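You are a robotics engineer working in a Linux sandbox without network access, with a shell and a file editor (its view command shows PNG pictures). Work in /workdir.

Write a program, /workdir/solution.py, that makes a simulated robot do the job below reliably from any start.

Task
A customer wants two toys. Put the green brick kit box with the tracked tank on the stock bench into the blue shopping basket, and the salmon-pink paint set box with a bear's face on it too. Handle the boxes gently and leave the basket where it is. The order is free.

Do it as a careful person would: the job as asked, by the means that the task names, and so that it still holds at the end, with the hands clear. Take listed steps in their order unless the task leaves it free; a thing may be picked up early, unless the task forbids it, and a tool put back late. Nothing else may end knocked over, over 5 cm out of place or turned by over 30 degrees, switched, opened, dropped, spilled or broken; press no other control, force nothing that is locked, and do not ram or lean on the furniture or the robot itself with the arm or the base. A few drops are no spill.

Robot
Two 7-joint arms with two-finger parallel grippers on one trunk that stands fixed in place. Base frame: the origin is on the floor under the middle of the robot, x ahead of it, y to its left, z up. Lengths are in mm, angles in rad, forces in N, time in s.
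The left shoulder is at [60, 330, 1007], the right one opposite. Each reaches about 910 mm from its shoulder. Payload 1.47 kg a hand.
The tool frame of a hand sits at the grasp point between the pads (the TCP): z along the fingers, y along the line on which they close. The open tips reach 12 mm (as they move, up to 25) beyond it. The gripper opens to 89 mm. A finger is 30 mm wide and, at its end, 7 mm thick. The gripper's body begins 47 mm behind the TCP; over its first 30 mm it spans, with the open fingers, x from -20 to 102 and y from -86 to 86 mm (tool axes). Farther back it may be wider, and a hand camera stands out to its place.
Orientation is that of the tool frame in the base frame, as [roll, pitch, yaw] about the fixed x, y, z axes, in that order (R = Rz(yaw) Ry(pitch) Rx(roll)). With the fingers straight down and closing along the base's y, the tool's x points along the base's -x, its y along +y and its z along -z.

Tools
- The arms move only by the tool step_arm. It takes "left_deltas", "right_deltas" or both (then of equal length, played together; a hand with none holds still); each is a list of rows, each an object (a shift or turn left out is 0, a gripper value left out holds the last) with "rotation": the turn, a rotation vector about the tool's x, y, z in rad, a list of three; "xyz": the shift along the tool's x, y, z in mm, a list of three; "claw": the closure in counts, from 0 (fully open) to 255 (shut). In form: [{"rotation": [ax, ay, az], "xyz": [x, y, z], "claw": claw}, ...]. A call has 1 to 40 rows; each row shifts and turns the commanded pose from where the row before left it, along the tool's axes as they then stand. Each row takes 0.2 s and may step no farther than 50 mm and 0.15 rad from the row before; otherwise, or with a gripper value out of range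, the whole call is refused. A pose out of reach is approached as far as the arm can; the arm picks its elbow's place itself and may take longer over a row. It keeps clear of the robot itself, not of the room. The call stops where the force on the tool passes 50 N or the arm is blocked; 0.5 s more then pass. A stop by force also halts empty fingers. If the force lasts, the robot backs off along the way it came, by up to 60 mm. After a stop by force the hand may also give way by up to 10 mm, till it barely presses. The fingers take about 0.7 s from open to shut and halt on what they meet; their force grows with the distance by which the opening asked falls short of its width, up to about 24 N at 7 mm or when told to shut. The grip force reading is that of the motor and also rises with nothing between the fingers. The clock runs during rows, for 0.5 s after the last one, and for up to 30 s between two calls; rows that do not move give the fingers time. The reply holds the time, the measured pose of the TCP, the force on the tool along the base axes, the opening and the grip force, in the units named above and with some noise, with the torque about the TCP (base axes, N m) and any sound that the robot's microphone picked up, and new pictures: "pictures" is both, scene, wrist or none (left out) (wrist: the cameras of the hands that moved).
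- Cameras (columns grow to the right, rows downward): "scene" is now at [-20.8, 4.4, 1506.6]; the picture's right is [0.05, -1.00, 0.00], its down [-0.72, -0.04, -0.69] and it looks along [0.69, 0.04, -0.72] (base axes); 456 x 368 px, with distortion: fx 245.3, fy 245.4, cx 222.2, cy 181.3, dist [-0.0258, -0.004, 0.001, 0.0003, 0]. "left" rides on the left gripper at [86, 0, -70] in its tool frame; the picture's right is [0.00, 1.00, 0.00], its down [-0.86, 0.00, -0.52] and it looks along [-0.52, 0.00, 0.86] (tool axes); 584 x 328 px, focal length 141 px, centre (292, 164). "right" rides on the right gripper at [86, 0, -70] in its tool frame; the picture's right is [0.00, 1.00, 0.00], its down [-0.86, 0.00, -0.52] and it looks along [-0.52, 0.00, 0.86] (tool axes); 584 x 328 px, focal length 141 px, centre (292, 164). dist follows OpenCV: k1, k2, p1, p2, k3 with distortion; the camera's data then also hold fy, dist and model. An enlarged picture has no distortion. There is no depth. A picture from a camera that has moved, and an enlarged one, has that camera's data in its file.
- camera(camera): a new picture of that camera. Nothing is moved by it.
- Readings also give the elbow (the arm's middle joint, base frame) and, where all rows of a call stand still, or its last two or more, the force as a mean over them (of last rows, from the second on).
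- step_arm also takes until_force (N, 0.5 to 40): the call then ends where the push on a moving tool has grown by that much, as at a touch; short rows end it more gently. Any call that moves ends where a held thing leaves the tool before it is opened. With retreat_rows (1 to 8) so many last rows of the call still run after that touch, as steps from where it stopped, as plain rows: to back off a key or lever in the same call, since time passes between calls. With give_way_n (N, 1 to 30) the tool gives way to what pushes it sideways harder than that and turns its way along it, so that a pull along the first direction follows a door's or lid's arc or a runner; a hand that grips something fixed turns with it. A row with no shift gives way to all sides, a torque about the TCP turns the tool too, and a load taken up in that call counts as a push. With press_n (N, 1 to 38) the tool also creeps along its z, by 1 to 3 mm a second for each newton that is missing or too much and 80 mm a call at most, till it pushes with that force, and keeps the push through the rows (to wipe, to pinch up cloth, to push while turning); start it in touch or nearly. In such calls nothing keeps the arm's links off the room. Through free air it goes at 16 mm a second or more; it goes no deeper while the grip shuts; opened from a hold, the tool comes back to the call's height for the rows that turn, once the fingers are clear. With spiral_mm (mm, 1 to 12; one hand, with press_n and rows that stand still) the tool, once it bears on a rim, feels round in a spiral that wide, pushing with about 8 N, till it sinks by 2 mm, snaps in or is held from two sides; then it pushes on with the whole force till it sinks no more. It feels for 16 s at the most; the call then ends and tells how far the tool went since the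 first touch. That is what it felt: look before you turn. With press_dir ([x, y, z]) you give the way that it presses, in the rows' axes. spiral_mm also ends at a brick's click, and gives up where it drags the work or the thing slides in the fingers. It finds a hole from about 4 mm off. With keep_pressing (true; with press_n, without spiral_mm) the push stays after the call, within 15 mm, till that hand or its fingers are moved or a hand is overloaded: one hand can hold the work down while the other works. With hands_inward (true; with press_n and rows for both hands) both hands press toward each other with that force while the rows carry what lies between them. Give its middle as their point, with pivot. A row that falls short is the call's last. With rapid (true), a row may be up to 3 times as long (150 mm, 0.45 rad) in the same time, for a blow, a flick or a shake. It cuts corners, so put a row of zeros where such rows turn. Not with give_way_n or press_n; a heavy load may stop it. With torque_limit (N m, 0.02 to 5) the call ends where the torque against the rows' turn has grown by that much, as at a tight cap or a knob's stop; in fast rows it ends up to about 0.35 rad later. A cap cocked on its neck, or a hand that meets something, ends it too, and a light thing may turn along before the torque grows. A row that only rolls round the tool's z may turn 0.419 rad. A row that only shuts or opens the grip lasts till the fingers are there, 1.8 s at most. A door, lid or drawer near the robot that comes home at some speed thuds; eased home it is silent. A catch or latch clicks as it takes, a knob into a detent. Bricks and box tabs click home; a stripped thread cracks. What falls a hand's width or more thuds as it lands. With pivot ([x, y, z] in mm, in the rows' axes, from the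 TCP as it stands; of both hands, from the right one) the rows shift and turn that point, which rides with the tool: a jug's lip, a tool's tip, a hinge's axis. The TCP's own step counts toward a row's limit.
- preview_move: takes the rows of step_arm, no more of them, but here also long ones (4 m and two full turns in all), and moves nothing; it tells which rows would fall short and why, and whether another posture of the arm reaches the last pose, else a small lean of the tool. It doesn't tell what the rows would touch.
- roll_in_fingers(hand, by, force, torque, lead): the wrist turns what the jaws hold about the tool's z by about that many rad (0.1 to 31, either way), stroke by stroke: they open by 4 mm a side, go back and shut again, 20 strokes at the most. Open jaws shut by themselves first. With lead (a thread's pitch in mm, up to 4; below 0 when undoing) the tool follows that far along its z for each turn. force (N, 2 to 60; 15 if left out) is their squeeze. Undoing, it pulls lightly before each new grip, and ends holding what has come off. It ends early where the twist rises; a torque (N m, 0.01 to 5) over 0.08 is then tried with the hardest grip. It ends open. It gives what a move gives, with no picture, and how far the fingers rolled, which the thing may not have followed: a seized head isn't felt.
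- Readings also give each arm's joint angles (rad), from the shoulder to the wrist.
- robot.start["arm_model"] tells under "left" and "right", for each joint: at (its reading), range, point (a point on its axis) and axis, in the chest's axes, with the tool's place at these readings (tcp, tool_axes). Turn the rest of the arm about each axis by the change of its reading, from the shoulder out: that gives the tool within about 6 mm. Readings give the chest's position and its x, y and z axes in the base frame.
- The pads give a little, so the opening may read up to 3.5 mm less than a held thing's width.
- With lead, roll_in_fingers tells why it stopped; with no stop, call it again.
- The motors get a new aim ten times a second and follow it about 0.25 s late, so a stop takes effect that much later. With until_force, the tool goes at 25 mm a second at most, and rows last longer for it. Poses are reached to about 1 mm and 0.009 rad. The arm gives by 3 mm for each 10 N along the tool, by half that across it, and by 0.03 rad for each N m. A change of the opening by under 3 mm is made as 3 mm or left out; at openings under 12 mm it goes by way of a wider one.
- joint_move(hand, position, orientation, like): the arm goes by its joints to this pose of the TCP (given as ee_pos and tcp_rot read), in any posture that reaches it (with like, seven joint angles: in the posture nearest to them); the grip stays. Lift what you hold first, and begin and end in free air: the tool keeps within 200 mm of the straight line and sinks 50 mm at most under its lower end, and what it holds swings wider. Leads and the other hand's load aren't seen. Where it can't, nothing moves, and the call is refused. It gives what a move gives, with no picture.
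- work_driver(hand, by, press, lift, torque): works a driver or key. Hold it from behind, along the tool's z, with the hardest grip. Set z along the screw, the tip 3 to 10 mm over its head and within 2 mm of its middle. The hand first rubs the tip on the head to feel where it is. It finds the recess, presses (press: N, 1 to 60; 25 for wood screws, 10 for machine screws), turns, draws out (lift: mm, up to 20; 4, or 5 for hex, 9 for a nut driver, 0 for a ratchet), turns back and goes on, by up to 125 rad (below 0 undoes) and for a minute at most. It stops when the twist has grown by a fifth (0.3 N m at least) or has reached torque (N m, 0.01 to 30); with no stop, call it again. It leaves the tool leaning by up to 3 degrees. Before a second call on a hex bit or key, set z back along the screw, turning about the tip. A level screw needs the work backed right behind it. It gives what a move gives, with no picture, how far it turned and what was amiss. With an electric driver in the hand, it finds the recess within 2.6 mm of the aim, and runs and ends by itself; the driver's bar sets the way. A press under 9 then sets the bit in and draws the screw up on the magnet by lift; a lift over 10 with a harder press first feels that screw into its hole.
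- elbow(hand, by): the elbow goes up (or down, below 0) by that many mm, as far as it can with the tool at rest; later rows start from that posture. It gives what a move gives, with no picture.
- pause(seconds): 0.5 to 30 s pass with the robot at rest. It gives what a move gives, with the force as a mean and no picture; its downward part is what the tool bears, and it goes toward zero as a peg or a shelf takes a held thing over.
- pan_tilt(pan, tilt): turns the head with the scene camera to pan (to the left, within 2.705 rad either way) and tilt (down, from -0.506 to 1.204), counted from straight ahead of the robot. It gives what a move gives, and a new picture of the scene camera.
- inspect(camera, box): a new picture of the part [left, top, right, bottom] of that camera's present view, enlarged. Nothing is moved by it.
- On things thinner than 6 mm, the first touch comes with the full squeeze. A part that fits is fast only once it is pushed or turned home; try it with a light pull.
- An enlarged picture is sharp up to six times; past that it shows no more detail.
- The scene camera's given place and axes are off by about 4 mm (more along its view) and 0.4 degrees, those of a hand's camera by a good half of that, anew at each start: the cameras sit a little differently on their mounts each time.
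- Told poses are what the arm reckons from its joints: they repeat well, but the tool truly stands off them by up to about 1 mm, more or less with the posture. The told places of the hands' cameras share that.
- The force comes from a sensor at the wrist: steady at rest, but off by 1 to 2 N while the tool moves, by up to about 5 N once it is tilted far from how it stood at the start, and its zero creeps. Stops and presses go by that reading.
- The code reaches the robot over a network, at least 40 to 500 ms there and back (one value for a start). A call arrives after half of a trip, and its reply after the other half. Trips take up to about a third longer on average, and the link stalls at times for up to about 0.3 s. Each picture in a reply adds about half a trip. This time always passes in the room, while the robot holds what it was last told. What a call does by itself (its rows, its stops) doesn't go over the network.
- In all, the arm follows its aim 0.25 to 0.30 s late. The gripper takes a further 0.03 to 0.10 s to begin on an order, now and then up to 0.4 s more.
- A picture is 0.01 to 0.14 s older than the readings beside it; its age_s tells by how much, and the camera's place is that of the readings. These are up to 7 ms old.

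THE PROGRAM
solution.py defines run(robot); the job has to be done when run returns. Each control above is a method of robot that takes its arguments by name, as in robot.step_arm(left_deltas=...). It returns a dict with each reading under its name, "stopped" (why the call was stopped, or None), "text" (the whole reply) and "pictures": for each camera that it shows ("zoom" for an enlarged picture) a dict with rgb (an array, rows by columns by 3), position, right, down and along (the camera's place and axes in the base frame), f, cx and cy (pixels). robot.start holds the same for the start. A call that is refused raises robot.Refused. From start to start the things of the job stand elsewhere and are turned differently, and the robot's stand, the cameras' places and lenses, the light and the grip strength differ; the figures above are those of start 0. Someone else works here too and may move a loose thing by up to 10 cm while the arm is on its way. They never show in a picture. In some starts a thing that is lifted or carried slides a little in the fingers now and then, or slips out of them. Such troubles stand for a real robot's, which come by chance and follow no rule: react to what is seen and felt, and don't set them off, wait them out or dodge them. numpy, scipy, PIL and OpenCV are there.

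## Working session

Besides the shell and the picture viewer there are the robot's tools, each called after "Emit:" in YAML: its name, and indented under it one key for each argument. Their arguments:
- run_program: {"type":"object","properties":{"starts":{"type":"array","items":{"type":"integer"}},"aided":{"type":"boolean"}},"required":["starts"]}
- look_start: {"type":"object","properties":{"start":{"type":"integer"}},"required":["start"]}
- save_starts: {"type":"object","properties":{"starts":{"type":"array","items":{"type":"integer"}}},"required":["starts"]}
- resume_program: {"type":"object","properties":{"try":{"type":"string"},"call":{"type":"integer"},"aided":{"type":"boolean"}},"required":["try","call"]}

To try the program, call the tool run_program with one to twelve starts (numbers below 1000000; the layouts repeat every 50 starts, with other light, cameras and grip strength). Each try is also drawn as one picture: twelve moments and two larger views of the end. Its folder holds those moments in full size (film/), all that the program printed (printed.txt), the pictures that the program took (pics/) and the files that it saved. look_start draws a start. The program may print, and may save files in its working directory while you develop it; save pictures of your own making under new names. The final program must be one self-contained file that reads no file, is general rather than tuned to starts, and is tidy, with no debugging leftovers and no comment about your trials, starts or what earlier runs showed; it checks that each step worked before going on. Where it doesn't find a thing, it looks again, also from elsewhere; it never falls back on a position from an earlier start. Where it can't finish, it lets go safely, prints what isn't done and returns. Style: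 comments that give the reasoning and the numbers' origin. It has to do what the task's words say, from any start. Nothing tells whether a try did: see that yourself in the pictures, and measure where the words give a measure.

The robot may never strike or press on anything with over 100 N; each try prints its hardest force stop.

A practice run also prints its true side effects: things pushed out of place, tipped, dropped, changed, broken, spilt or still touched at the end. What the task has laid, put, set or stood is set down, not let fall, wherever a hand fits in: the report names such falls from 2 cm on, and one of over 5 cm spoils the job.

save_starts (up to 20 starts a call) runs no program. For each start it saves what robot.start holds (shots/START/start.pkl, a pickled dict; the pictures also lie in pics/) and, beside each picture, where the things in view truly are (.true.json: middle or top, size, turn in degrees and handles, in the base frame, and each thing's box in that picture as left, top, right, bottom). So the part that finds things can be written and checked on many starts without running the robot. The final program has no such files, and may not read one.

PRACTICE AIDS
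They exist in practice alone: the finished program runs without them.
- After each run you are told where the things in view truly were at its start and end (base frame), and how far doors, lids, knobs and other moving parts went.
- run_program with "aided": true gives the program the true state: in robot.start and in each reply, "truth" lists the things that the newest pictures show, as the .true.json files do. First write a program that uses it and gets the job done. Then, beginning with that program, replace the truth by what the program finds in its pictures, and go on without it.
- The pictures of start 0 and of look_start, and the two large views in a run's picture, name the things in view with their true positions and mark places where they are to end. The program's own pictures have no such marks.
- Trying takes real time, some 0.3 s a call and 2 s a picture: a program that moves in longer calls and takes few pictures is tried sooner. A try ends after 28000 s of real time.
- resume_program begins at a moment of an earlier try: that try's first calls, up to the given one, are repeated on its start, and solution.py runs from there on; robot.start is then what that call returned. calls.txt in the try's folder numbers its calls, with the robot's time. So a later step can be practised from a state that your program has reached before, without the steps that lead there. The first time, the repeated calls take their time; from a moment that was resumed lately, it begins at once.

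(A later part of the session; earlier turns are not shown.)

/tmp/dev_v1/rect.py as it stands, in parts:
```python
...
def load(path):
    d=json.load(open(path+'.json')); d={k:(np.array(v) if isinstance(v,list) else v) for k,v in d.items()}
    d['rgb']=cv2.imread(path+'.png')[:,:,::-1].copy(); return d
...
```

```bash
cd /workdir; cat dev/p_job.py
```

```text
# ---------------------------------------------------------------------------
# Moving
# ---------------------------------------------------------------------------
FULL_OPENING = 88.8
CLEAR_Z = RIM_Z + 90.       # with the TCP this high, the whole hand passes over everything
PARK_JOINTS = [-.6, -.6, 0, 1.9, 0, 1.4, -.6]       # elbow up, all joints far from their stops
FLIP = np.diag([1., -1., -1.])


class Trouble(Exception):
    """A step didn't work; the bench has to be looked over anew."""


def rows_through(start, path, step, swing):
    """step_arm's rows for straight moves through the poses of a path."""
    rows, at = [], start
    for goal in path:
        rotvec = Rotation.from_matrix(at.R.T @ goal.R).as_rotvec()
        count = int(max(np.linalg.norm(goal.p - at.p) / step, np.linalg.norm(rotvec) / swing)) + 1
        for k in range(count):
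            axes = at.R @ turn(rotvec * k / count)
            rows.append({"xyz": ((goal.p - at.p) @ axes / count).tolist(), "rotation": (rotvec / count).tolist()})
        at = goal
    return rows


def glide(start, goal, hand, count=6):
    """Tool poses from start to goal that turn the way round on which the last joint has no stop."""
    def split(tool):
        back = -tool.R[:, 2]
        lean = np.cross(UP, back) / np.sinc(np.arccos(np.clip(back[2], -1, 1)) / np.pi)
        level = Pose(tool.p, turn(-lean) @ tool.R)
        outward = np.arctan2(*(tool.p - SHOULDER[hand])[1::-1])
        return np.concatenate([tool.p, lean, [outward + wrap(level.yaw - outward)]])

    x = np.linspace(split(start), split(goal), count + 1)[1:]
    return Pose(x[:, :3], turn(x[:, 3:6]) @ yawed(x[:, 6]) @ FLIP)


def viewpoint(target, hand):
    """A pose from which the hand's camera looks down on a place, as steeply as the reach allows."""
    toward = (target - SHOULDER[hand]) * [1, 1, 0]
    # The camera sits 86 ahead of the TCP and looks 31 degrees back from the fingers.
    tool = Pose(np.append(target[:2], RIM_Z + 200), pointing(np.arctan2(toward[1], toward[0]), .7))
    return drawn_in(tool.shifted(-50 * unit(toward)), hand)


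class Body:
    """The robot, with its latest readings."""

    def __init__(self, robot):
        self.robot, self.now = robot, robot.start
        # At the start all three cameras see the bare bench.
        self.wood = {name: View(picture).wood for name, picture in robot.start["pictures"].items()}

    def tool(self, hand):
        R = Rotation.from_euler("xyz", self.now[hand + "_tcp_rot"]).as_matrix()
        return Pose(np.array(self.now[hand + "_ee_pos"], float), R)

    def look(self, camera):
        return View(self.robot.camera(camera=camera)["pictures"][camera], self.wood.get(camera))

    def look_with_head(self, pan=0., tilt=.75):
        self.now = self.robot.pan_tilt(pan=pan, tilt=tilt)
        return View(self.now["pictures"]["scene"], self.wood.get("scene"))

    def look_from_above(self, place, hand=None):
        hand = hand or nearer_hand(place)
        self.park(OTHER_HAND[hand])
        self.travel(hand, viewpoint(place, hand))
        return self.look(hand)

    def move(self, hand, path, step=40., swing=.12, **options):
        """Follows the path; tells whether the tool got to its end."""
        for rows in batches(rows_through(self.tool(hand), path, step, swing), 40):
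            self.now = self.robot.step_arm(**{hand + "_deltas": rows}, **options)
            if self.now["stopped"]:
                return False
        return np.linalg.norm(self.tool(hand).p - path[-1].p) < 6

    def shift_both(self, steps, **options):
        """Shifts both hands at once, each by its own row of steps; tells whether they got through."""
        rows = {hand + "_deltas": [{"xyz": (step @ self.tool(hand).R).tolist()} for step in steps[hand]] for hand in steps}
        self.now = self.robot.step_arm(**rows, **options)
        return not self.now["stopped"]

    def fingers(self, hand, opening):
        claw = round(255 * max(1 - opening / FULL_OPENING, 0))
        self.now = self.robot.step_arm(**{hand + "_deltas": [{"claw": claw}]})

    def grips(self, hand, box):
        return abs(self.now[hand + "_grip_width"] - box.size[1]) < 6

    def travel(self, hand, goal):
        """Takes the empty hand to a pose, over the top of everything."""
        start = self.tool(hand)
        rise = max(CLEAR_Z - goal.p[2], 0) * UP
        over = drawn_in(goal.shifted(rise), hand)
        return self.move(hand, [drawn_in(pose, hand) for pose in glide(start, over, hand)] + [goal])

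    def withdraw(self, hand):
        """Takes the fingers off whatever is between them, the way they came, and up."""
        start = self.tool(hand)
        if start.p[2] < CLEAR_Z - 10:
            off = drawn_in(backed_off(start, 60.), hand)
            self.move(hand, [off], step=15.)
            self.move(hand, [drawn_in(off.shifted(max(CLEAR_Z - off.p[2], 0) * UP), hand)])

    def park(self, hand):
        """Takes the hand out to the side, where the head sees past it."""
        goal = Pose(np.array([330., np.copysign(520., SHOULDER[hand][1]), 1270.]), pointing(0., .4))
        if np.linalg.norm(self.tool(hand).p - goal.p) < 10:
            return
        self.withdraw(hand)
        if self.tool(hand).p[2] < CLEAR_Z + 60:
            self.travel(hand, goal)
        try:
            self.now = self.robot.joint_move(hand=hand, position=goal.p.tolist(), like=PARK_JOINTS,
                                             orientation=Rotation.from_matrix(goal.R).as_euler("xyz").tolist())
        except self.robot.Refused:
            self.travel(hand, goal)


# ---------------------------------------------------------------------------
# The job
# ---------------------------------------------------------------------------
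TOYS = (BRICK_KIT, PAINT_SET)       # the long box first: it has the fewer places in the basket
ROUNDS = 14
LOOKOUTS = np.array([[x, y, BENCH_Z] for y in (-350., 350.) for x in (400., 800.)])


def apart(box, other):
    """How far a box's corners are from those of the other; a half turn makes no difference."""
    return np.linalg.norm(box.corners[:, None] - other.corners, axis=-1).min(1).max()


class Job:
    def __init__(self, robot):
        self.body = Body(robot)
        self.basket = None
        self.boxes = {}

    def run(self):
        for _ in range(ROUNDS):
            try:
                self.survey()
                if not self.missing():
                    break
                toy = self.missing()[0]
                if toy not in self.boxes:
                    raise Trouble(f"the {toy.name} isn't in sight")
                if self.boxes[toy].stands:
                    self.deliver(toy)
                else:
                    self.stand_up(toy)
            except Trouble as trouble:
                print("Looking again:", trouble)
        for hand in SHOULDER:
            self.body.park(hand)
        for toy in self.missing():
            print(f"Not done: the {toy.name} is not in the basket.")

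    def missing(self):
        return [toy for toy in TOYS if toy not in self.boxes or not self.basket.holds(self.boxes[toy])]

    def others(self, toy):
        return [box for box in self.boxes.values() if box.toy is not toy]

    def survey(self):
        """Finds the basket and the boxes anew: with the head, then from above the basket and the next box."""
        body = self.body
        hand = "right" if BRICK_KIT in self.missing() else "left"
        self.boxes = {}
        for side in SHOULDER:
            body.park(side)
        for pan in (0., .5, -.5):
            views = [body.look_with_head(pan)]
            self.basket = find_basket(views[0])
            if self.basket:
                break
        else:
            raise Trouble("the basket isn't in sight")
        views.append(body.look_from_above(self.basket.pose.p, hand))
        self.basket, _ = fit_handles(handle_points(views[1]), self.basket.pose, 25., .08)
        self.find(TOYS, views)
        for toy in self.missing()[:1]:
            places = [self.boxes[toy].middle] if toy in self.boxes else LOOKOUTS
            self.find([toy], views + [body.look_from_above(place) for place in places])

    def find(self, toys, views):
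        found = {**self.boxes, **{toy: find_box(views, toy, self.basket) for toy in toys}}
        self.boxes = {toy: box for toy, box in found.items() if box}

    def stand_up(self, toy):
        """One step toward standing a fallen box up: drawing it to where both hands reach it, or raising it."""
        box = self.boxes[toy]
        view = self.body.look_from_above(np.array([380., box.middle[1], BENCH_Z]))
        plan = best_raising(box, [self.basket] + self.others(toy), *bench_around(view, box))
        if plan is None:
            raise Trouble(f"the {toy.name} lies where it can't be stood up")
        if plan.shift.any():
            self.draw(box, plan.shift)
        else:
            self.swing(plan.paths)

    def draw(self, box, shift):
        body, hand = self.body, nearer_hand(box.middle)
        body.park(OTHER_HAND[hand])
        top = box.middle + box.size[1] / 2 * UP
        outward = np.arctan2(*(top - SHOULDER[hand])[1::-1])
        paths, cost = fingertip_paths((top + np.linspace(0, shift, 5))[None], outward + np.radians([-40, 0, 40]), hand, [self.basket] + self.others(box.toy))
        if not np.isfinite(cost[0]):
            raise Trouble(f"the {box.toy.name} lies out of reach")
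        start = paths[0, 0]
        body.fingers(hand, 0.)
        body.travel(hand, start.shifted(60 * UP))
        body.move(hand, [start.shifted(-10 * UP)], until_force=4)
        press = dict(press_n=12, press_dir=(-UP @ start.R).tolist())
        body.move(hand, [body.tool(hand)] * 4, **press)
        body.move(hand, [body.tool(hand).shifted(shift)], step=10., **press)
        body.move(hand, [body.tool(hand).shifted(40 * UP)])

    def swing(self, paths):
        body = self.body
        across = unit(paths["left"].p[0] - paths["right"].p[0])
        outward = {"left": across, "right": -across}
        for hand, path in paths.items():
            body.fingers(hand, 0.)
            start = path[0].shifted(20 * outward[hand])
            if not (body.travel(hand, start.shifted(70 * UP)) and body.move(hand, [start], until_force=4)):
                raise Trouble("a hand didn't get down beside the fallen box")
        pinch = dict(press_n=10, hands_inward=True)
        body.shift_both({hand: np.zeros((12, 3)) for hand in paths}, **pinch)
        body.shift_both({hand: np.repeat(np.diff(path.p, axis=0) / 3, 3, 0) for hand, path in paths.items()}, **pinch)
        body.shift_both({hand: [5 * outward[hand]] * 5 for hand in paths})

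    def deliver(self, toy):
        plan = self.approach(toy)
        pick = plan.pick
        carry = Carry(self.body, pick, replace(self.boxes[toy], pose=pick.pose), self.basket)
        try:
            carry.lift()
            carry.cross(plan.pose, plan.shape)
            self.check_basket(pick.hand)
            carry.set_down(plan.pose, plan.shape)
        except Trouble:
            carry.put_back()
            raise
        self.boxes[toy] = replace(carry.box, pose=plan.pose)

    def approach(self, toy):
        """Brings the open fingers astride the box; returns the plan for it."""
        body = self.body
        for _ in range(4):
            box = self.boxes[toy]
            plan = best_plan(box, self.basket, self.others(toy))
            if plan is None:
                raise Trouble(f"the {toy.name} can't be brought into the basket from where it is")
            hand, grip = plan.pick.hand, plan.pick.pose @ plan.pick.hold
            body.park(OTHER_HAND[hand])
            body.fingers(hand, FULL_OPENING)
            if not body.travel(hand, drawn_in(backed_off(grip, 110.), hand)):
                raise Trouble("the hand didn't get over the box")
            # From here the hand's camera tells the box's place to about 3 mm.
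            views = [body.look(hand)]
            seen, _ = refit_box(views, box, self.basket, 25., .2)
            if agreement(views, seen, self.basket) < .55:
                raise Trouble(f"the {toy.name} is no longer where it was")
            self.boxes[toy] = seen
            if apart(seen, box) < 5:
                break
        else:
            raise Trouble(f"the {toy.name} doesn't stay in one place")
        if abs(wrap(2 * (plan.pick.pose.yaw - box.pose.yaw))) < .1:
            body.fingers(hand, box.size[1] + PICK_GAP)
        if not (body.move(hand, [drawn_in(backed_off(grip, 65.), hand)]) and body.move(hand, [grip], until_force=4)):
            raise Trouble("the fingers met something on their way down")
        views = [body.look(hand)]
        if agreement(views, box, self.basket) < .5:
            raise Trouble(f"the {toy.name} is not between the fingers")
        return plan

    def check_basket(self, hand):
        points = np.concatenate([handle_points(self.body.look(camera)) for camera in ("scene", hand)])
        _, here = fit_handles(points, self.basket.pose, 10., .03)
        _, elsewhere = fit_handles(points, self.basket.pose, 110., .6)
        if elsewhere > 1.2 * here:
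            raise Trouble("the basket has been moved")


class Carry:
    """One box on its way in one hand."""

    def __init__(self, body, pick, box, basket):
        self.body, self.pick, self.hand, self.basket = body, pick, pick.hand, basket
        self.box, self.hold = box, pick.hold
        self.way_up = None
        self.first_sight = None

    def held(self):
        return replace(self.box, pose=self.body.tool(self.hand) @ self.hold.inverse())

    def column(self, spot, shape):
        return column(self.box.size, spot[None], SHAPES[[shape]], self.hand)[0, 0]

    def follow(self, poses, **options):
        """Takes the box through these poses."""
        arrived = self.body.move(self.hand, list(poses @ self.hold), **options)
        if not self.body.grips(self.hand, self.box):
            raise Trouble(f"the {self.box.toy.name} slipped out")
        return arrived

    def check_grip(self):
        """Sees how the box has slid in the fingers since they shut on it."""
        tool = self.body.tool(self.hand)
        seen = refit_held(self.body.look(self.hand), self.held(), tool, self.basket)
        sight = seen.pose.inverse() @ tool
        if self.first_sight is None:
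            self.first_sight = sight
        hold = sight @ self.first_sight.inverse() @ self.pick.hold
        if apart(replace(seen, pose=tool @ hold.inverse()), self.held()) > 6:
            self.hold = hold

    def lift(self):
        body, hand = self.body, self.hand
        body.fingers(hand, 0.)
        if not body.grips(hand, self.box):
            raise Trouble(f"the fingers missed the {self.box.toy.name}")
        self.check_grip()
        self.way_up = self.column(self.pick.pose, self.pick.shape)
        if not (self.follow(self.way_up[:1].shifted(15 * UP), step=8.) and self.follow(self.way_up[1:], step=25.)):
            raise Trouble(f"the {self.box.toy.name} didn't come up")
        self.check_grip()

    def cross(self, spot, shape):
        """Takes the box to the top of a spot's column, with its lowest corner above the rim."""
        top = self.column(spot, shape)[-1]
        poses = glide(self.body.tool(self.hand), top @ self.hold, self.hand) @ self.hold.inverse()
        poses = resting(self.box.size, poses.p, CARRY_Z, poses.R)
        if not self.follow(poses, step=30., swing=.08):
            raise Trouble(f"the {self.box.toy.name} didn't get over its place")
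        self.check_grip()

    def set_down(self, spot, shape):
        """Lowers the box till it stands, and lets go."""
        self.way_up = self.column(spot, shape)
        way_down = self.way_up[-2::-1]
        way_down.p[-1, 2] -= 40
        arrived = self.follow(way_down, until_force=5)
        # A box that slides on the way down touches early, by 35 mm at the most: the pads' depth.
        if arrived or not self.body.now["stopped"] or self.held().corners[:, 2].min() > spot.p[2] + 35:
            raise Trouble(f"the {self.box.toy.name} didn't come to stand on the floor")
        self.let_go()

    def let_go(self):
        self.body.fingers(self.hand, self.box.size[1] + RELEASE_GAP)
        self.body.withdraw(self.hand)

    def put_back(self):
        """After trouble: a box that is still held goes back to where it stood."""
        if self.body.grips(self.hand, self.box):
            higher = self.way_up[self.way_up.p[:, 2] > self.held().pose.p[2]]
            if len(higher.p):
                self.follow(higher, step=25.)
            self.cross(self.pick.pose, self.pick.shape)
            self.set_down(self.pick.pose, self.pick.shape)
        elif self.way_up is None:
            self.body.fingers(self.hand, FULL_OPENING)
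        self.body.withdraw(self.hand)


def run(robot):
    Job(robot).run()
```

```bash
cd /workdir; cat dev/p_debug.py dev/ed.py dev/summ.sh dev/pr.sh dev/x_few.py dev/x_drop.py dev/t_show.py dev/t_raise.py; dev/pr.sh 016 | cut -c1-260 | tail -40
```

```text
# ---- development instrumentation (not part of the final program) ----
import pickle, time, traceback
np.set_printoptions(precision=1, suppress=True)
LOG, TRUTH = [], {}
class Spy:
    def __init__(s, robot):
        s.r, s.start, s.Refused = robot, robot.start, robot.Refused
        s.now = robot.start; s.n = 0
        s.note('start', {}, robot.start)
    def note(s, name, kw, r):
        import sys as _s
        f = _s._getframe(2); st = []
        while f and len(st) < 5:
            st.append(f.f_code.co_name); f = f.f_back
        tag = '<'.join(x for x in st if x not in ('move', 'run', 'follow', 'look', 'deliver', '<module>', '<listcomp>'))
        for t in r.get('truth', []): TRUTH[t['name']] = t
        if 'clock' in r and 'left_ee_pos' in r: s.now = r
        if r.get('pictures'):
            LOG.append(dict(tag=tag, n=s.n, pictures=r['pictures'], truth=dict(TRUTH), seen=[t['name'] for t in r.get('truth', [])],
                            now={k: v for k, v in s.now.items() if k not in ('pictures', 'truth', 'arm_model')}))
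        hands = [h for h in SHOULDER if (h + '_deltas' in kw or kw.get('hand') == h) and name != 'preview_move']
        for h in hands:
            print(f"{s.n:3d} {r['clock']:6.1f} {h[0]} {tag[:26]:26s}", np.round(r[h+'_ee_pos']).astype(int).tolist(), 'F', r[h+'_wrist_force'], 'w', r[h+'_grip_width'], r[h+'_finger_force'],
                  'el', np.round(r[h+'_elbow']).astype(int).tolist(), 'q7 %.1f' % r[h+'_joint angles'][6], r['stopped'] or '', *[l for l in r['text'].split('\n') if 'sound' in l or 'short' in l])
        if 'truth' in r and r.get('pictures') and name != 'start':
            print('        truth', [(t['name'][:5], t['centre'], t['yaw'], t['tilt']) for t in r['truth'] if 'kit' in t['name'] or 'shopping' in t['name']])
    def __getattr__(s, name):
        def call(**kw):
            r = getattr(s.r, name)(**kw); s.n += 1
            s.note(name, kw, r); return r
        return call
def _d(b): return 'None' if b is None else f"{b.middle if isinstance(b, Box) else b.pose.p} yaw {np.degrees(b.pose.yaw):.1f} tilt {np.degrees(np.arccos(np.clip(b.pose.R[2,2],-1,1))):.0f}" + (f" h{b.size[2]:.0f}" if isinstance(b, Box) else '')
def _wrap(owner, name, after):
    fn = owner[name] if isinstance(owner, dict) else getattr(owner, name)
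    def w(*a, **k):
        r = fn(*a, **k); after(r, *a); return r
    if isinstance(owner, dict): owner[name] = w
    else: setattr(owner, name, w)
_wrap(Job, 'survey', lambda r, j: print('SURVEY basket', _d(j.basket), *['| ' + t.colour + ' ' + _d(b) for t, b in j.boxes.items()]))
_wrap(globals(), 'agreement', lambda r, v, b, k: r > .2 and print(f'        agree {r:.2f} {b.toy.colour} {len(v)}v', _d(b)))
_wrap(globals(), 'fit_handles', lambda r, p, g, *a: a[1] != np.pi / 6 and print(f'        handles {r[1]:.0f}/{len(p)}', _d(r[0])))
_wrap(globals(), 'best_plan', lambda p, box, k, o: p and print('PLAN', box.toy.colour, p.pick.hand, 'cost %.1f/%.1f' % (p.pick.cost, p.cost), 'tilt', np.degrees(np.arccos(-p.pick.hold.R[2, 2])).round(), p.pick.hold.p.round(), 'askew', wrap(2 * (p.pick.pose.yaw - box.pose.yaw)).round(2) / 2, (SHAPES[[p.pick.shape, p.shape]] * [57.3, 57.3, 1]).round().tolist(), (k.pose.inverse() @ p.pose).p.round()[:2], np.degrees((k.pose.inverse() @ p.pose).yaw).round()))
_wrap(Carry, 'check_grip', lambda r, c: print('        grip slid', c.hold.p - c.pick.hold.p, 'turn %.1f' % np.degrees(Rotation.from_matrix(c.hold.R @ c.pick.hold.R.T).as_rotvec()[1]), 'low %.0f' % c.held().corners[:, 2].min(), _d(c.held())))
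_wrap(globals(), 'best_raising', lambda p, box, o, edge, cl: print('PLAN raise', _d(box), 'edge %.0f' % edge, p and (p.shift, round(float(p.cost), 1), [np.degrees([q[0].yaw, np.arccos(-q.R[0, 2, 2])]).round().tolist() for q in p.paths.values()])))
_run = run
def run(robot):
    try:
        _run(Spy(robot))
    except Exception:
        traceback.print_exc(file=__import__('sys').stdout)
    finally:
        pickle.dump(LOG, open('log2.pkl', 'wb'))
        print('\n' * 3 + ' ' * 3000)
def sub(f, a, b, n=1):
    s=open(f).read(); assert s.count(a)>=1, (f,a); open(f,'w').write(s.replace(a,b) if n==0 else s.replace(a,b,n))
P='dev/p_plan.py'; G='dev/p_geom.py'; J='dev/p_job.py'; S='dev/p_see.py'; D='dev/p_debug.py'
#!/bin/bash
# compact digest of runs: plans, slides, troubles
for d in $(ls -dv runs/$1*); do echo "== $d"; python3 - "$d" <<'PY'
import sys,re
last=None
for l in open(sys.argv[1]+'/printed.txt'):
    l=l.rstrip()
    if l.startswith('PLAN'):
        k=re.sub(r'cost \S+','',l)
        if k!=last: print('  ',re.sub(r'\s+',' ',l)[5:].replace('.0','')[:110])
        last=k
    elif l.startswith(('Looking','Not done','Traceback','DROP')) or 'Error' in l: print('  !!',l[:150])
    elif 'left the tool' in l or 'sound' in l or 'short' in l or 'blocked' in l: print('  **',re.sub(r'\s+',' ',l)[:60],'…',l[-70:])
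    elif 'grip slid' in l and '[0. 0. 0.]' not in l:
        k=l.split('low')[0]
        if k!=last: print('   ~',re.sub(r'\s+',' ',l)[:52])
        last=k
PY
done
#!/bin/bash
# printed log of a run, squeezed; args: run, first line, last line
grep -v '^ *$' runs/$1*/printed.txt | grep -v 'truth\|handles\| park<\|agree' | tr -s ' ' | sed 's/ el \[[^]]*\]//; s/<_run[^ ]*//; s/stopped in row/stop/; s/the force on the tool changed by as much as was asked.*/touch/' | cut -c1-170 | sed -n "${2:-1},${3:-200}p"

ROUNDS = 7

# practice only: let a box fall on purpose somewhere on its way, to see what states that leaves
def _run(robot):
    rng = np.random.default_rng(int(robot.start['pictures']['scene']['rgb'].sum()))
    job = Job(robot); body = job.body
    job.survey()
    toy = TOYS[rng.integers(2)]
    for _ in range(5):
        try:
            if toy is PAINT_SET and BRICK_KIT in job.missing():
                job.deliver(BRICK_KIT); job.survey()
            plan = job.approach(toy); pick = plan.pick; hand = pick.hand
            c = Carry(body, pick, replace(job.boxes[toy], pose=pick.pose), job.basket)
            c.lift()
            break
        except Trouble as t:
            print('Looking again', t); job.survey()
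    top = c.column(plan.pose, plan.shape)[-1]
    poses = glide(body.tool(hand), top @ c.hold, hand) @ c.hold.inverse()
    poses = resting(c.box.size, poses.p, CARRY_Z, poses.R)
    rows = rows_through(body.tool(hand), list(poses @ c.hold), 30., .08)
    f = rng.uniform(.45 if toy is BRICK_KIT else .05, 1.); k = min(int(f * len(rows)), len(rows) - 1)
    print('DROP', toy.colour, 'at %.2f' % f)
    rows[k]['claw'] = 0
    body.now = robot.step_arm(**{hand + '_deltas': rows[:k + 2]})
    robot.pause(seconds=2)
    for h in SHOULDER: body.park(h)
    body.look_with_head()
    for h in SHOULDER:
        body.travel(h, viewpoint(job.basket.pose.p, h)); body.look(h); body.park(h)
    robot.camera(camera='scene')
import sys; sys.path.insert(0,'dev')
from t_see import *
PAL=dict(green=(0,255,0),salmon=(255,0,0),yellow=(255,255,0),blue=(0,0,255),wood=(110,70,30),white=(255,255,255),dark=(40,40,90))
def classes(v,shape): return np.clip(sum(v.colours[k][:,None]*np.array(PAL[k]) for k in PAL),0,255).astype(np.uint8).reshape(shape)
def getlog(run): return pickle.load(open(f'runs/{run}/log2.pkl','rb'))
if __name__=='__main__':
    ims=[];lab=[]
    for a in sys.argv[1:]:
        run,ns=a.split(':'); L=getlog(run); W=woods(L)
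        for n in map(int,ns.split(',')):
            for e in L:
                if e['n']==n:
                    for cam,c in e['pictures'].items():
                        ims+=[c['rgb']]+([] if os.environ.get('RAW') else [classes(View(c,W[cam]),c['rgb'].shape)]); lab+=[f'{run} {n} {e["tag"]}']+([] if os.environ.get('RAW') else [''])
    sheet(ims,'pics/v1.png',int(os.environ.get('COLS',2)),float(os.environ.get('SC',1)),lab)
import sys; sys.path.insert(0,'dev')
from t_see import *
exec(open('dev/p_plan.py').read()+open('dev/p_raise.py').read())
np.set_printoptions(precision=0,suppress=True)
def flat(T,toy):
    t=T[NAME[toy]]; size=np.array(toy.size); return Box(toy,size,on_bench(size,np.array(t['centre']),yawed(np.radians(t['yaw']))@FLAT))
for r,toy in [('012_start101',BRICK_KIT),('012_start105',BRICK_KIT),('012_start113',BRICK_KIT),('013_start112',BRICK_KIT),('013_start118',BRICK_KIT),('013_start115',PAINT_SET),('013_start117',PAINT_SET)]:
    L=pickle.load(open(f'runs/{r}/log2.pkl','rb')); W=woods(L); e=L[-2] if toy is BRICK_KIT else L[-3]; cam=next(iter(e['pictures'])); T=L[-1]['truth']
    box=flat(T,toy); k=tbasket(T); other=tbox(T,[t for t in NAME if t is not toy][0])
    edge,cl=bench_around(View(e['pictures'][cam],W[cam]),box); t0=time.time()
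    p=best_raising(box,[k,other],300.,cl)
    print(r,box.middle,np.degrees(box.pose.yaw).round(),'basket',k.pose.p[:2],'edge',round(edge),len(cl),'%.0fs'%(time.time()-t0),None if p is None else (p.shift,round(p.cost,1)))
    if p:
        for h,path in p.paths.items(): print('     ',h,path.p[0],path.p[-1],np.degrees([path[0].yaw,np.arccos(-path.R[0,2,2])]))
100 527.6 r travel<look_from_above<sur [535, -85, 1228] F [0.2, -0.5, 0.0] w 0.0 23.1 q7 -0.3 
102 553.3 r travel<look_from_above<sur [470, -365, 1232] F [-0.1, -0.1, 0.2] w 0.0 22.5 q7 -0.3 
SURVEY basket [573.2 -58.3 803. ] yaw 5.5 tilt 0 | green [ 515.3 -371.3 830. ] yaw 13.9 tilt 90 h200 | salmon [444. 201.7 905. ] yaw 38.4 tilt 0 h210
104 579.3 r travel<look_from_above<sta [330, -365, 1230] F [-0.4, 0.1, 0.2] w 0.0 22.7 q7 -0.3 
PLAN raise [ 515.3 -371.3 830. ] yaw 13.9 tilt 90 h200 edge 251 (array([0., 0., 0.]), 1.9, [[-26.0, 35.0], [54.0, 20.0]])
106 581.8 l fingers<swing<stand_up [330, 520, 1270] F [0.4, -0.1, 1.1] w 0.0 0.0 q7 -0.6 
107 588.5 l travel<swing<stand_up [353, -271, 910] F [0.4, -0.1, 1.1] w 0.0 0.3 q7 0.3 
108 592.0 l swing<stand_up [351, -271, 840] F [0.4, -0.1, 0.9] w 0.0 0.1 q7 0.3 
109 592.8 r fingers<swing<stand_up [330, -365, 1230] F [-0.5, -0.4, 0.1] w 0.0 22.7 q7 -0.3 
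110 597.2 r travel<swing<stand_up [418, -533, 918] F [0.2, -0.1, 0.1] w 0.0 22.7 q7 -1.8 
111 600.8 r swing<stand_up [420, -534, 854] F [-0.4, 0.0, 0.8] w 0.0 22.5 q7 -2.0 stop 2 (right hand): touch
Looking again: a hand didn't get down beside the fallen box
112 602.8 l withdraw<park<survey<w [335, -263, 897] F [0.9, -0.3, 0.6] w 0.0 0.0 q7 0.4 
113 604.8 l withdraw<park<survey<w [335, -264, 1121] F [0.6, -0.4, 0.9] w 0.0 0.0 q7 0.4 
114 610.5 l travel<park<survey<w [332, 520, 1270] F [0.7, -0.2, 1.0] w 0.0 0.0 q7 -0.5 
116 613.2 r withdraw<park<survey<w [413, -542, 914] F [0.0, -0.3, 0.6] w 0.0 22.6 q7 -1.8 
117 615.1 r withdraw<park<survey<w [415, -542, 1120] F [0.0, -0.1, -0.2] w 0.0 22.6 q7 -1.6 
118 618.4 r travel<park<survey<w [330, -520, 1270] F [-0.3, 0.3, -0.2] w 0.0 23.1 q7 -0.6 
121 625.3 r travel<look_from_above<sur [536, -84, 1229] F [-0.4, -0.3, 0.4] w 0.0 22.7 q7 -0.2 
123 648.8 r travel<look_from_above<sur [468, -366, 1231] F [0.0, -0.1, 0.0] w 0.0 22.4 q7 -0.3 
SURVEY basket [573.1 -58.6 803. ] yaw 5.5 tilt 0 | green [ 514.5 -370.8 830. ] yaw 14.0 tilt 90 h200 | salmon [443.8 202.4 905. ] yaw 40.3 tilt 0 h210
125 675.4 r travel<look_from_above<sta [330, -364, 1230] F [0.0, -0.2, 0.3] w 0.0 23.0 q7 -0.3 
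PLAN raise [ 514.5 -370.8 830. ] yaw 14.0 tilt 90 h200 edge 251 (array([0., 0., 0.]), 2.0, [[-26.0, 35.0], [54.0, 20.0]])
127 677.9 l fingers<swing<stand_up [330, 520, 1270] F [0.6, 0.0, 0.7] w 0.0 0.0 q7 -0.6 
128 684.7 l travel<swing<stand_up [354, -270, 909] F [0.6, 0.0, 0.9] w 0.0 0.0 q7 0.3 
129 688.2 l swing<stand_up [350, -271, 841] F [0.7, -0.2, 0.6] w 0.0 0.0 q7 0.3 
130 689.0 r fingers<swing<stand_up [331, -364, 1230] F [-0.1, 0.0, 0.2] w 0.0 22.5 q7 -0.3 
131 694.1 r travel<swing<stand_up [419, -532, 918] F [-0.1, -0.1, -0.1] w 0.0 22.9 q7 -1.8 
132 697.7 r swing<stand_up [418, -534, 854] F [-0.6, 0.0, 1.5] w 0.0 23.0 q7 -2.0 stop 2 (right hand): touch
Looking again: a hand didn't get down beside the fallen box
133 699.4 l withdraw<park [334, -262, 898] F [1.0, -0.5, 0.5] w 0.0 0.2 q7 0.4 
134 701.3 l withdraw<park [334, -263, 1120] F [0.9, -0.1, 0.8] w 0.0 0.1 q7 0.4 
135 707.0 l travel<park [330, 521, 1269] F [0.4, -0.2, 0.8] w 0.0 0.1 q7 -0.5 
136 708.2 l park [330, 520, 1270] F [0.8, 0.1, 0.9] w 0.0 0.1 q7 -0.6 
137 709.9 r withdraw<park [412, -541, 914] F [0.1, 0.0, 0.0] w 0.0 22.4 q7 -1.8 
138 711.8 r withdraw<park [413, -543, 1119] F [0.5, -0.5, -0.2] w 0.0 22.8 q7 -1.6 
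139 715.0 r travel<park [329, -521, 1270] F [-0.3, 0.3, -0.1] w 0.0 23.0 q7 -0.6 
140 716.1 r park [331, -520, 1270] F [-0.1, -0.1, -0.1] w 0.0 23.0 q7 -0.6 
Not done: the brick kit box is not in the basket.
Not done: the paint set box is not in the basket.
```

```bash
cd /workdir; ls runs/016_start112 runs/016_start112/film runs/016_start112/pics; python3 - <<'E'
import pickle
s=pickle.load(open('shots/0/start.pkl','rb')) if __import__('os').path.exists('shots/0/start.pkl') else None
import os
print(os.listdir('shots')[:30])
if s:
    import pprint
    pprint.pprint(s['arm_model'],width=200,compact=True)
E
```

```text
runs/016_start112:
calls.txt
film
film.png
log2.pkl
pics
printed.txt
solution.py

runs/016_start112/film:
00_72s.png
01_100s.png
02_143s.png
03_199s.png
04_238s.png
05_292s.png
06_327s.png
07_385s.png
08_455s.png
09_522s.png
10_621s.png
11_716s.png

runs/016_start112/pics:
042_scene.json
042_scene.png
043_scene.json
043_scene.png
045_right.json
045_right.png
048_right.json
048_right.png
051_right.json
051_right.png
061_scene.json
061_scene.png
063_right.json
063_right.png
066_right.json
066_right.png
069_right.json
069_right.png
087_scene.json
087_scene.png
089_right.json
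089_right.png
092_right.json
092_right.png
095_right.json
095_right.png
112_scene.json
112_scene.png
114_right.json
114_right.png
117_right.json
117_right.png
120_right.json
120_right.png
136_scene.json
136_scene.png
138_right.json
138_right.png
141_right.json
141_right.png
144_right.json
144_right.png
160_scene.json
160_scene.png
162_right.json
162_right.png
165_right.json
165_right.png
167_right.json
167_right.png
183_scene.json
183_scene.png
185_right.json
185_right.png
187_right.json
187_right.png
190_right.json
190_right.png
['3', '8', '5', '17', '9', '2', '11', '13', '6', '14', '19', '7', '0', '10', '18', '15', '12', '16', '4', '1']
{'left': {'at': [0.73269, -0.31887, -0.00873, 1.4591, -0.00279, 2.00085, -2.41903],
          'axis': [[0.0, 0.0, -1.0], [0.6689, 0.7434, 0.0], [0.233, -0.2097, -0.9496], [0.6627, 0.7489, -0.0028], [-0.6814, 0.6013, -0.4173], [0.6618, 0.7497, -0.0001], [-0.0002, 0.0003, 1.0]],
          'point': [[60.0, 330.0, 0.0], [60.0, 330.0, 0.0], [-8.3, 391.4, 278.2], [29.1, 358.4, 294.7], [238.4, 174.0, 508.0], [238.4, 174.0, 508.0], [295.4, 123.7, 411.1]],
          'range': [[-3.05433, 3.05433], [-2.02458, 2.05949], [-3.05433, 3.05433], [-0.05236, 3.15905], [-3.05433, 3.05433], [-1.65806, 3.10669], [-3.05433, 3.05433]],
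          'slides': [False, False, False, False, False, False, False],
          'tcp': [295.4, 123.7, 261.3],
          'tool_axes': [[-1.0, 0.0006, -0.0002], [0.0006, 1.0, -0.0003], [0.0002, -0.0003, -1.0]]},
 'right': {'at': [0.68085, -0.20036, 0.03037, 1.19922, 0.00716, 2.14274, -2.42636],
           'axis': [[0.0, 0.0, 1.0], [-0.6295, 0.777, 0.0], [-0.1547, -0.1253, 0.98], [-0.6523, 0.758, -0.006], [0.6352, 0.551, 0.5412], [-0.6552, 0.7555, 0.0], [0.0, -0.0001, -1.0]],
           'point': [[60.0, -330.0, 0.0], [60.0, -330.0, 0.0], [14.7, -366.7, 287.1], [53.6, -333.1, 297.6], [239.2, -171.5, 548.1], [239.2, -171.5, 548.1], [296.6, -121.7, 451.1]],
           'range': [[-3.05433, 3.05433], [-2.02458, 2.05949], [-3.05433, 3.05433], [-0.05236, 3.15905], [-3.05433, 3.05433], [-1.65806, 3.10669], [-3.05433, 3.05433]],
           'slides': [False, False, False, False, False, False, False],
           'tcp': [296.6, -121.7, 301.3],
           'tool_axes': [[-1.0, 0.0008, 0.0], [0.0008, 1.0, -0.0001], [0.0, -0.0001, -1.0]]}}
```

```bash
cd /workdir; grep -v '^ *$' runs/016*/printed.txt | grep -v 'truth\|handles\| park<\|agree' | tr -s ' ' | cut -c1-260 | sed -n 5,62p
```

```text
PLAN raise [ 514.8 -370.9 830. ] yaw 14.1 tilt 90 h200 edge 249 (array([0., 0., 0.]), 1.7, [[-26.0, 35.0], [54.0, 20.0]])
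 8 128.1 l fingers<swing<stand_up [330, 520, 1270] F [-0.1, -0.2, 0.6] w 0.0 19.9 el [-42, 279, 1282] q7 -0.6 
 9 134.8 l travel<swing<stand_up [349, -280, 989] F [-1.3, 0.0, -0.2] w 0.0 19.6 el [-46, 101, 1165] q7 0.4 stopped in row 30 (left hand): the force on the tool passed its limit at 64 N (the readings are from after the stop) (forearm on the robot's body); the 
Looking again: a hand didn't get down beside the fallen box
 10 135.5 l withdraw<park<survey<w [350, -280, 991] F [-0.1, -0.2, 0.6] w 0.0 0.0 el [-46, 103, 1168] q7 0.4 stopped in row 1 (left hand): the arm was blocked (arm near the robot's body); the commanded pose is now the measured one
 11 137.0 l withdraw<park<survey<w [332, -272, 1120] F [0.2, 0.0, 0.6] w 0.0 0.0 el [-29, 127, 1206] q7 0.4 
 12 142.7 l travel<park<survey<w [332, 520, 1270] F [0.0, -0.3, 0.3] w 0.0 0.2 el [-67, 319, 1276] q7 -0.5 
 16 150.9 r travel<look_from_above<sur [522, -83, 1230] F [-0.4, -0.3, 0.1] w 88.9 0.1 el [-1, -275, 1293] q7 -0.3 
 18 174.5 r travel<look_from_above<sur [469, -368, 1230] F [-0.1, 0.0, 0.0] w 88.9 0.0 el [-64, -239, 1262] q7 -0.3 
SURVEY basket [563.5 -57.1 803. ] yaw 5.3 tilt 0 | green [ 514.6 -371.4 830. ] yaw 14.1 tilt 90 h200 | salmon [444.6 201.2 905. ] yaw 39.7 tilt 0 h210
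 20 199.0 r travel<look_from_above<sta [330, -365, 1230] F [-0.2, -0.2, -0.2] w 88.9 0.0 el [-152, -206, 1176] q7 -0.3 
PLAN raise [ 514.6 -371.4 830. ] yaw 14.1 tilt 90 h200 edge 249 (array([0., 0., 0.]), 1.6, [[-26.0, 35.0], [54.0, 20.0]])
 22 201.3 l fingers<swing<stand_up [330, 520, 1269] F [0.0, 0.0, 0.8] w 0.0 0.0 el [-45, 281, 1281] q7 -0.6 
 23 208.0 l travel<swing<stand_up [350, -272, 912] F [0.5, -0.2, 0.5] w 0.0 0.0 el [-47, 92, 1151] q7 0.3 
 24 211.6 l swing<stand_up [350, -271, 840] F [0.1, 0.0, 0.9] w 0.0 0.1 el [-44, 77, 1125] q7 0.3 
 25 213.0 r fingers<swing<stand_up [330, -365, 1230] F [-0.3, 0.0, -0.2] w 0.0 22.4 el [-151, -206, 1176] q7 -0.3 
 26 217.3 r travel<swing<stand_up [416, -533, 917] F [0.1, -0.2, 0.0] w 0.0 23.4 el [60, -358, 1303] q7 -1.8 
 27 220.9 r swing<stand_up [420, -534, 854] F [0.1, -0.2, 0.1] w 0.0 22.9 el [104, -363, 1300] q7 -2.0 stopped in row 2 (right hand): the force on the tool changed by as much as was asked; the commanded pose now lies on the row's line, as far along as the tool
Looking again: a hand didn't get down beside the fallen box
 28 222.4 l withdraw<park<survey<w [334, -263, 897] F [0.3, -0.3, 0.8] w 0.0 0.1 el [-48, 104, 1168] q7 0.4 
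 29 224.3 l withdraw<park<survey<w [334, -263, 1120] F [0.6, 0.2, 0.6] w 0.0 0.0 el [-21, 140, 1222] q7 0.5 
 30 230.0 l travel<park<survey<w [332, 520, 1267] F [-0.1, -0.2, 0.3] w 0.0 0.0 el [-71, 326, 1274] q7 -0.5 
 32 232.7 r withdraw<park<survey<w [414, -543, 913] F [-0.2, -0.4, -0.5] w 0.0 22.8 el [66, -359, 1303] q7 -1.8 
 33 234.6 r withdraw<park<survey<w [413, -543, 1120] F [-0.2, -0.3, -0.4] w 0.0 22.7 el [29, -352, 1302] q7 -1.6 
 34 237.8 r travel<park<survey<w [330, -520, 1270] F [-0.3, -0.1, -0.1] w 0.0 22.6 el [-55, -298, 1280] q7 -0.6 
 37 244.3 r travel<look_from_above<sur [526, -85, 1229] F [-0.5, -0.6, 0.1] w 0.0 22.4 el [1, -277, 1294] q7 -0.3 
 39 267.1 r travel<look_from_above<sur [468, -366, 1230] F [-0.1, 0.0, 0.3] w 0.0 22.5 el [-67, -240, 1261] q7 -0.3 
SURVEY basket [564.7 -59.6 803. ] yaw 4.9 tilt 0 | green [ 515. -371. 830.] yaw 13.7 tilt 90 h200 | salmon [442.7 201.4 905. ] yaw 39.6 tilt 0 h210
 41 291.8 r travel<look_from_above<sta [330, -366, 1230] F [-0.5, -0.3, 0.1] w 0.0 22.9 el [-151, -206, 1176] q7 -0.3 
PLAN raise [ 515. -371. 830.] yaw 13.7 tilt 90 h200 edge 251 (array([0., 0., 0.]), 1.8, [[-26.0, 35.0], [54.0, 20.0]])
 43 294.3 l fingers<swing<stand_up [330, 520, 1270] F [0.1, 0.1, 0.5] w 0.0 0.1 el [-43, 280, 1282] q7 -0.6 
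 44 301.1 l travel<swing<stand_up [351, -268, 906] F [0.4, 0.0, 0.3] w 0.0 0.0 el [-48, 93, 1152] q7 0.3 
 45 304.4 l swing<stand_up [350, -271, 840] F [0.0, -0.1, 1.0] w 0.0 0.1 el [-44, 78, 1127] q7 0.3 
 46 305.3 r fingers<swing<stand_up [330, -365, 1230] F [-0.3, 0.0, 0.0] w 0.0 22.2 el [-151, -206, 1177] q7 -0.3 
 47 309.6 r travel<swing<stand_up [417, -532, 917] F [0.2, 0.0, 0.3] w 0.0 22.8 el [60, -358, 1303] q7 -1.8 
 48 313.2 r swing<stand_up [420, -532, 854] F [-0.3, 0.1, 0.3] w 0.0 22.6 el [103, -362, 1300] q7 -2.0 stopped in row 2 (right hand): the force on the tool changed by as much as was asked; the commanded pose now lies on the row's line, as far along as the tool
Looking again: a hand didn't get down beside the fallen box
 49 314.7 l withdraw<park<survey<w [334, -262, 897] F [0.0, 0.1, 0.8] w 0.0 0.0 el [-52, 104, 1166] q7 0.4 
 50 316.7 l withdraw<park<survey<w [334, -262, 1121] F [0.3, -0.1, 0.7] w 0.0 0.1 el [-24, 139, 1220] q7 0.4 
 51 322.4 l travel<park<survey<w [329, 519, 1269] F [-0.1, -0.6, 0.5] w 0.0 0.0 el [-72, 322, 1274] q7 -0.5 
 53 325.4 r withdraw<park<survey<w [412, -541, 913] F [-0.3, 0.1, 0.0] w 0.0 23.3 el [63, -358, 1303] q7 -1.8 
 54 327.3 r withdraw<park<survey<w [412, -541, 1120] F [-0.2, 0.0, -0.1] w 0.0 22.5 el [25, -351, 1302] q7 -1.6 
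 55 330.6 r travel<park<survey<w [331, -521, 1271] F [-0.7, -0.2, 0.2] w 0.0 22.8 el [-54, -298, 1280] q7 -0.6 
 58 338.4 r travel<look_from_above<sur [535, -85, 1229] F [0.0, -0.3, 0.0] w 0.0 22.4 el [10, -280, 1296] q7 -0.2 
 60 360.8 r travel<look_from_above<sur [467, -367, 1229] F [-0.3, -0.1, -0.2] w 0.0 22.7 el [-68, -242, 1261] q7 -0.3 
SURVEY basket [573.5 -58.6 803. ] yaw 5.5 tilt 0 | green [ 514.9 -370.7 830. ] yaw 13.6 tilt 90 h200 | salmon [443.5 201.5 905. ] yaw 39.3 tilt 0 h210
 62 385.5 r travel<look_from_above<sta [331, -363, 1230] F [-0.5, 0.0, 0.3] w 0.0 22.3 el [-153, -211, 1177] q7 -0.3 
PLAN raise [ 514.9 -370.7 830. ] yaw 13.6 tilt 90 h200 edge 251 (array([0., 0., 0.]), 2.0, [[-26.0, 35.0], [54.0, 20.0]])
 64 387.9 l fingers<swing<stand_up [330, 520, 1270] F [0.2, -0.3, 1.1] w 0.0 0.1 el [-43, 280, 1282] q7 -0.6 
 65 394.6 l travel<swing<stand_up [351, -269, 910] F [0.1, 0.1, 1.3] w 0.0 0.1 el [-46, 94, 1154] q7 0.3 
 66 398.1 l swing<stand_up [351, -269, 840] F [0.4, -0.2, 1.0] w 0.0 0.0 el [-42, 78, 1129] q7 0.3 
 67 399.0 r fingers<swing<stand_up [331, -364, 1230] F [-0.6, 0.0, 0.2] w 0.0 22.8 el [-153, -211, 1177] q7 -0.3 
 68 404.1 r travel<swing<stand_up [417, -533, 918] F [0.0, 0.1, 0.0] w 0.0 22.8 el [59, -358, 1303] q7 -1.8 
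 69 407.7 r swing<stand_up [418, -532, 854] F [-0.4, 0.2, 0.9] w 0.0 23.2 el [102, -362, 1300] q7 -2.0 stopped in row 2 (right hand): the force on the tool changed by as much as was asked; the commanded pose now lies on the row's line, as far along as the tool
Looking again: a hand didn't get down beside the fallen box
 70 409.7 l withdraw<park<survey<w [334, -262, 897] F [0.3, 0.1, 0.9] w 0.0 0.0 el [-49, 105, 1168] q7 0.4 
 71 411.7 l withdraw<park<survey<w [334, -262, 1121] F [0.4, 0.0, 1.0] w 0.0 0.1 el [-24, 138, 1219] q7 0.4 
 72 417.4 l travel<park<survey<w [330, 520, 1270] F [0.5, -0.3, 0.9] w 0.0 0.0 el [-69, 320, 1275] q7 -0.5 
```

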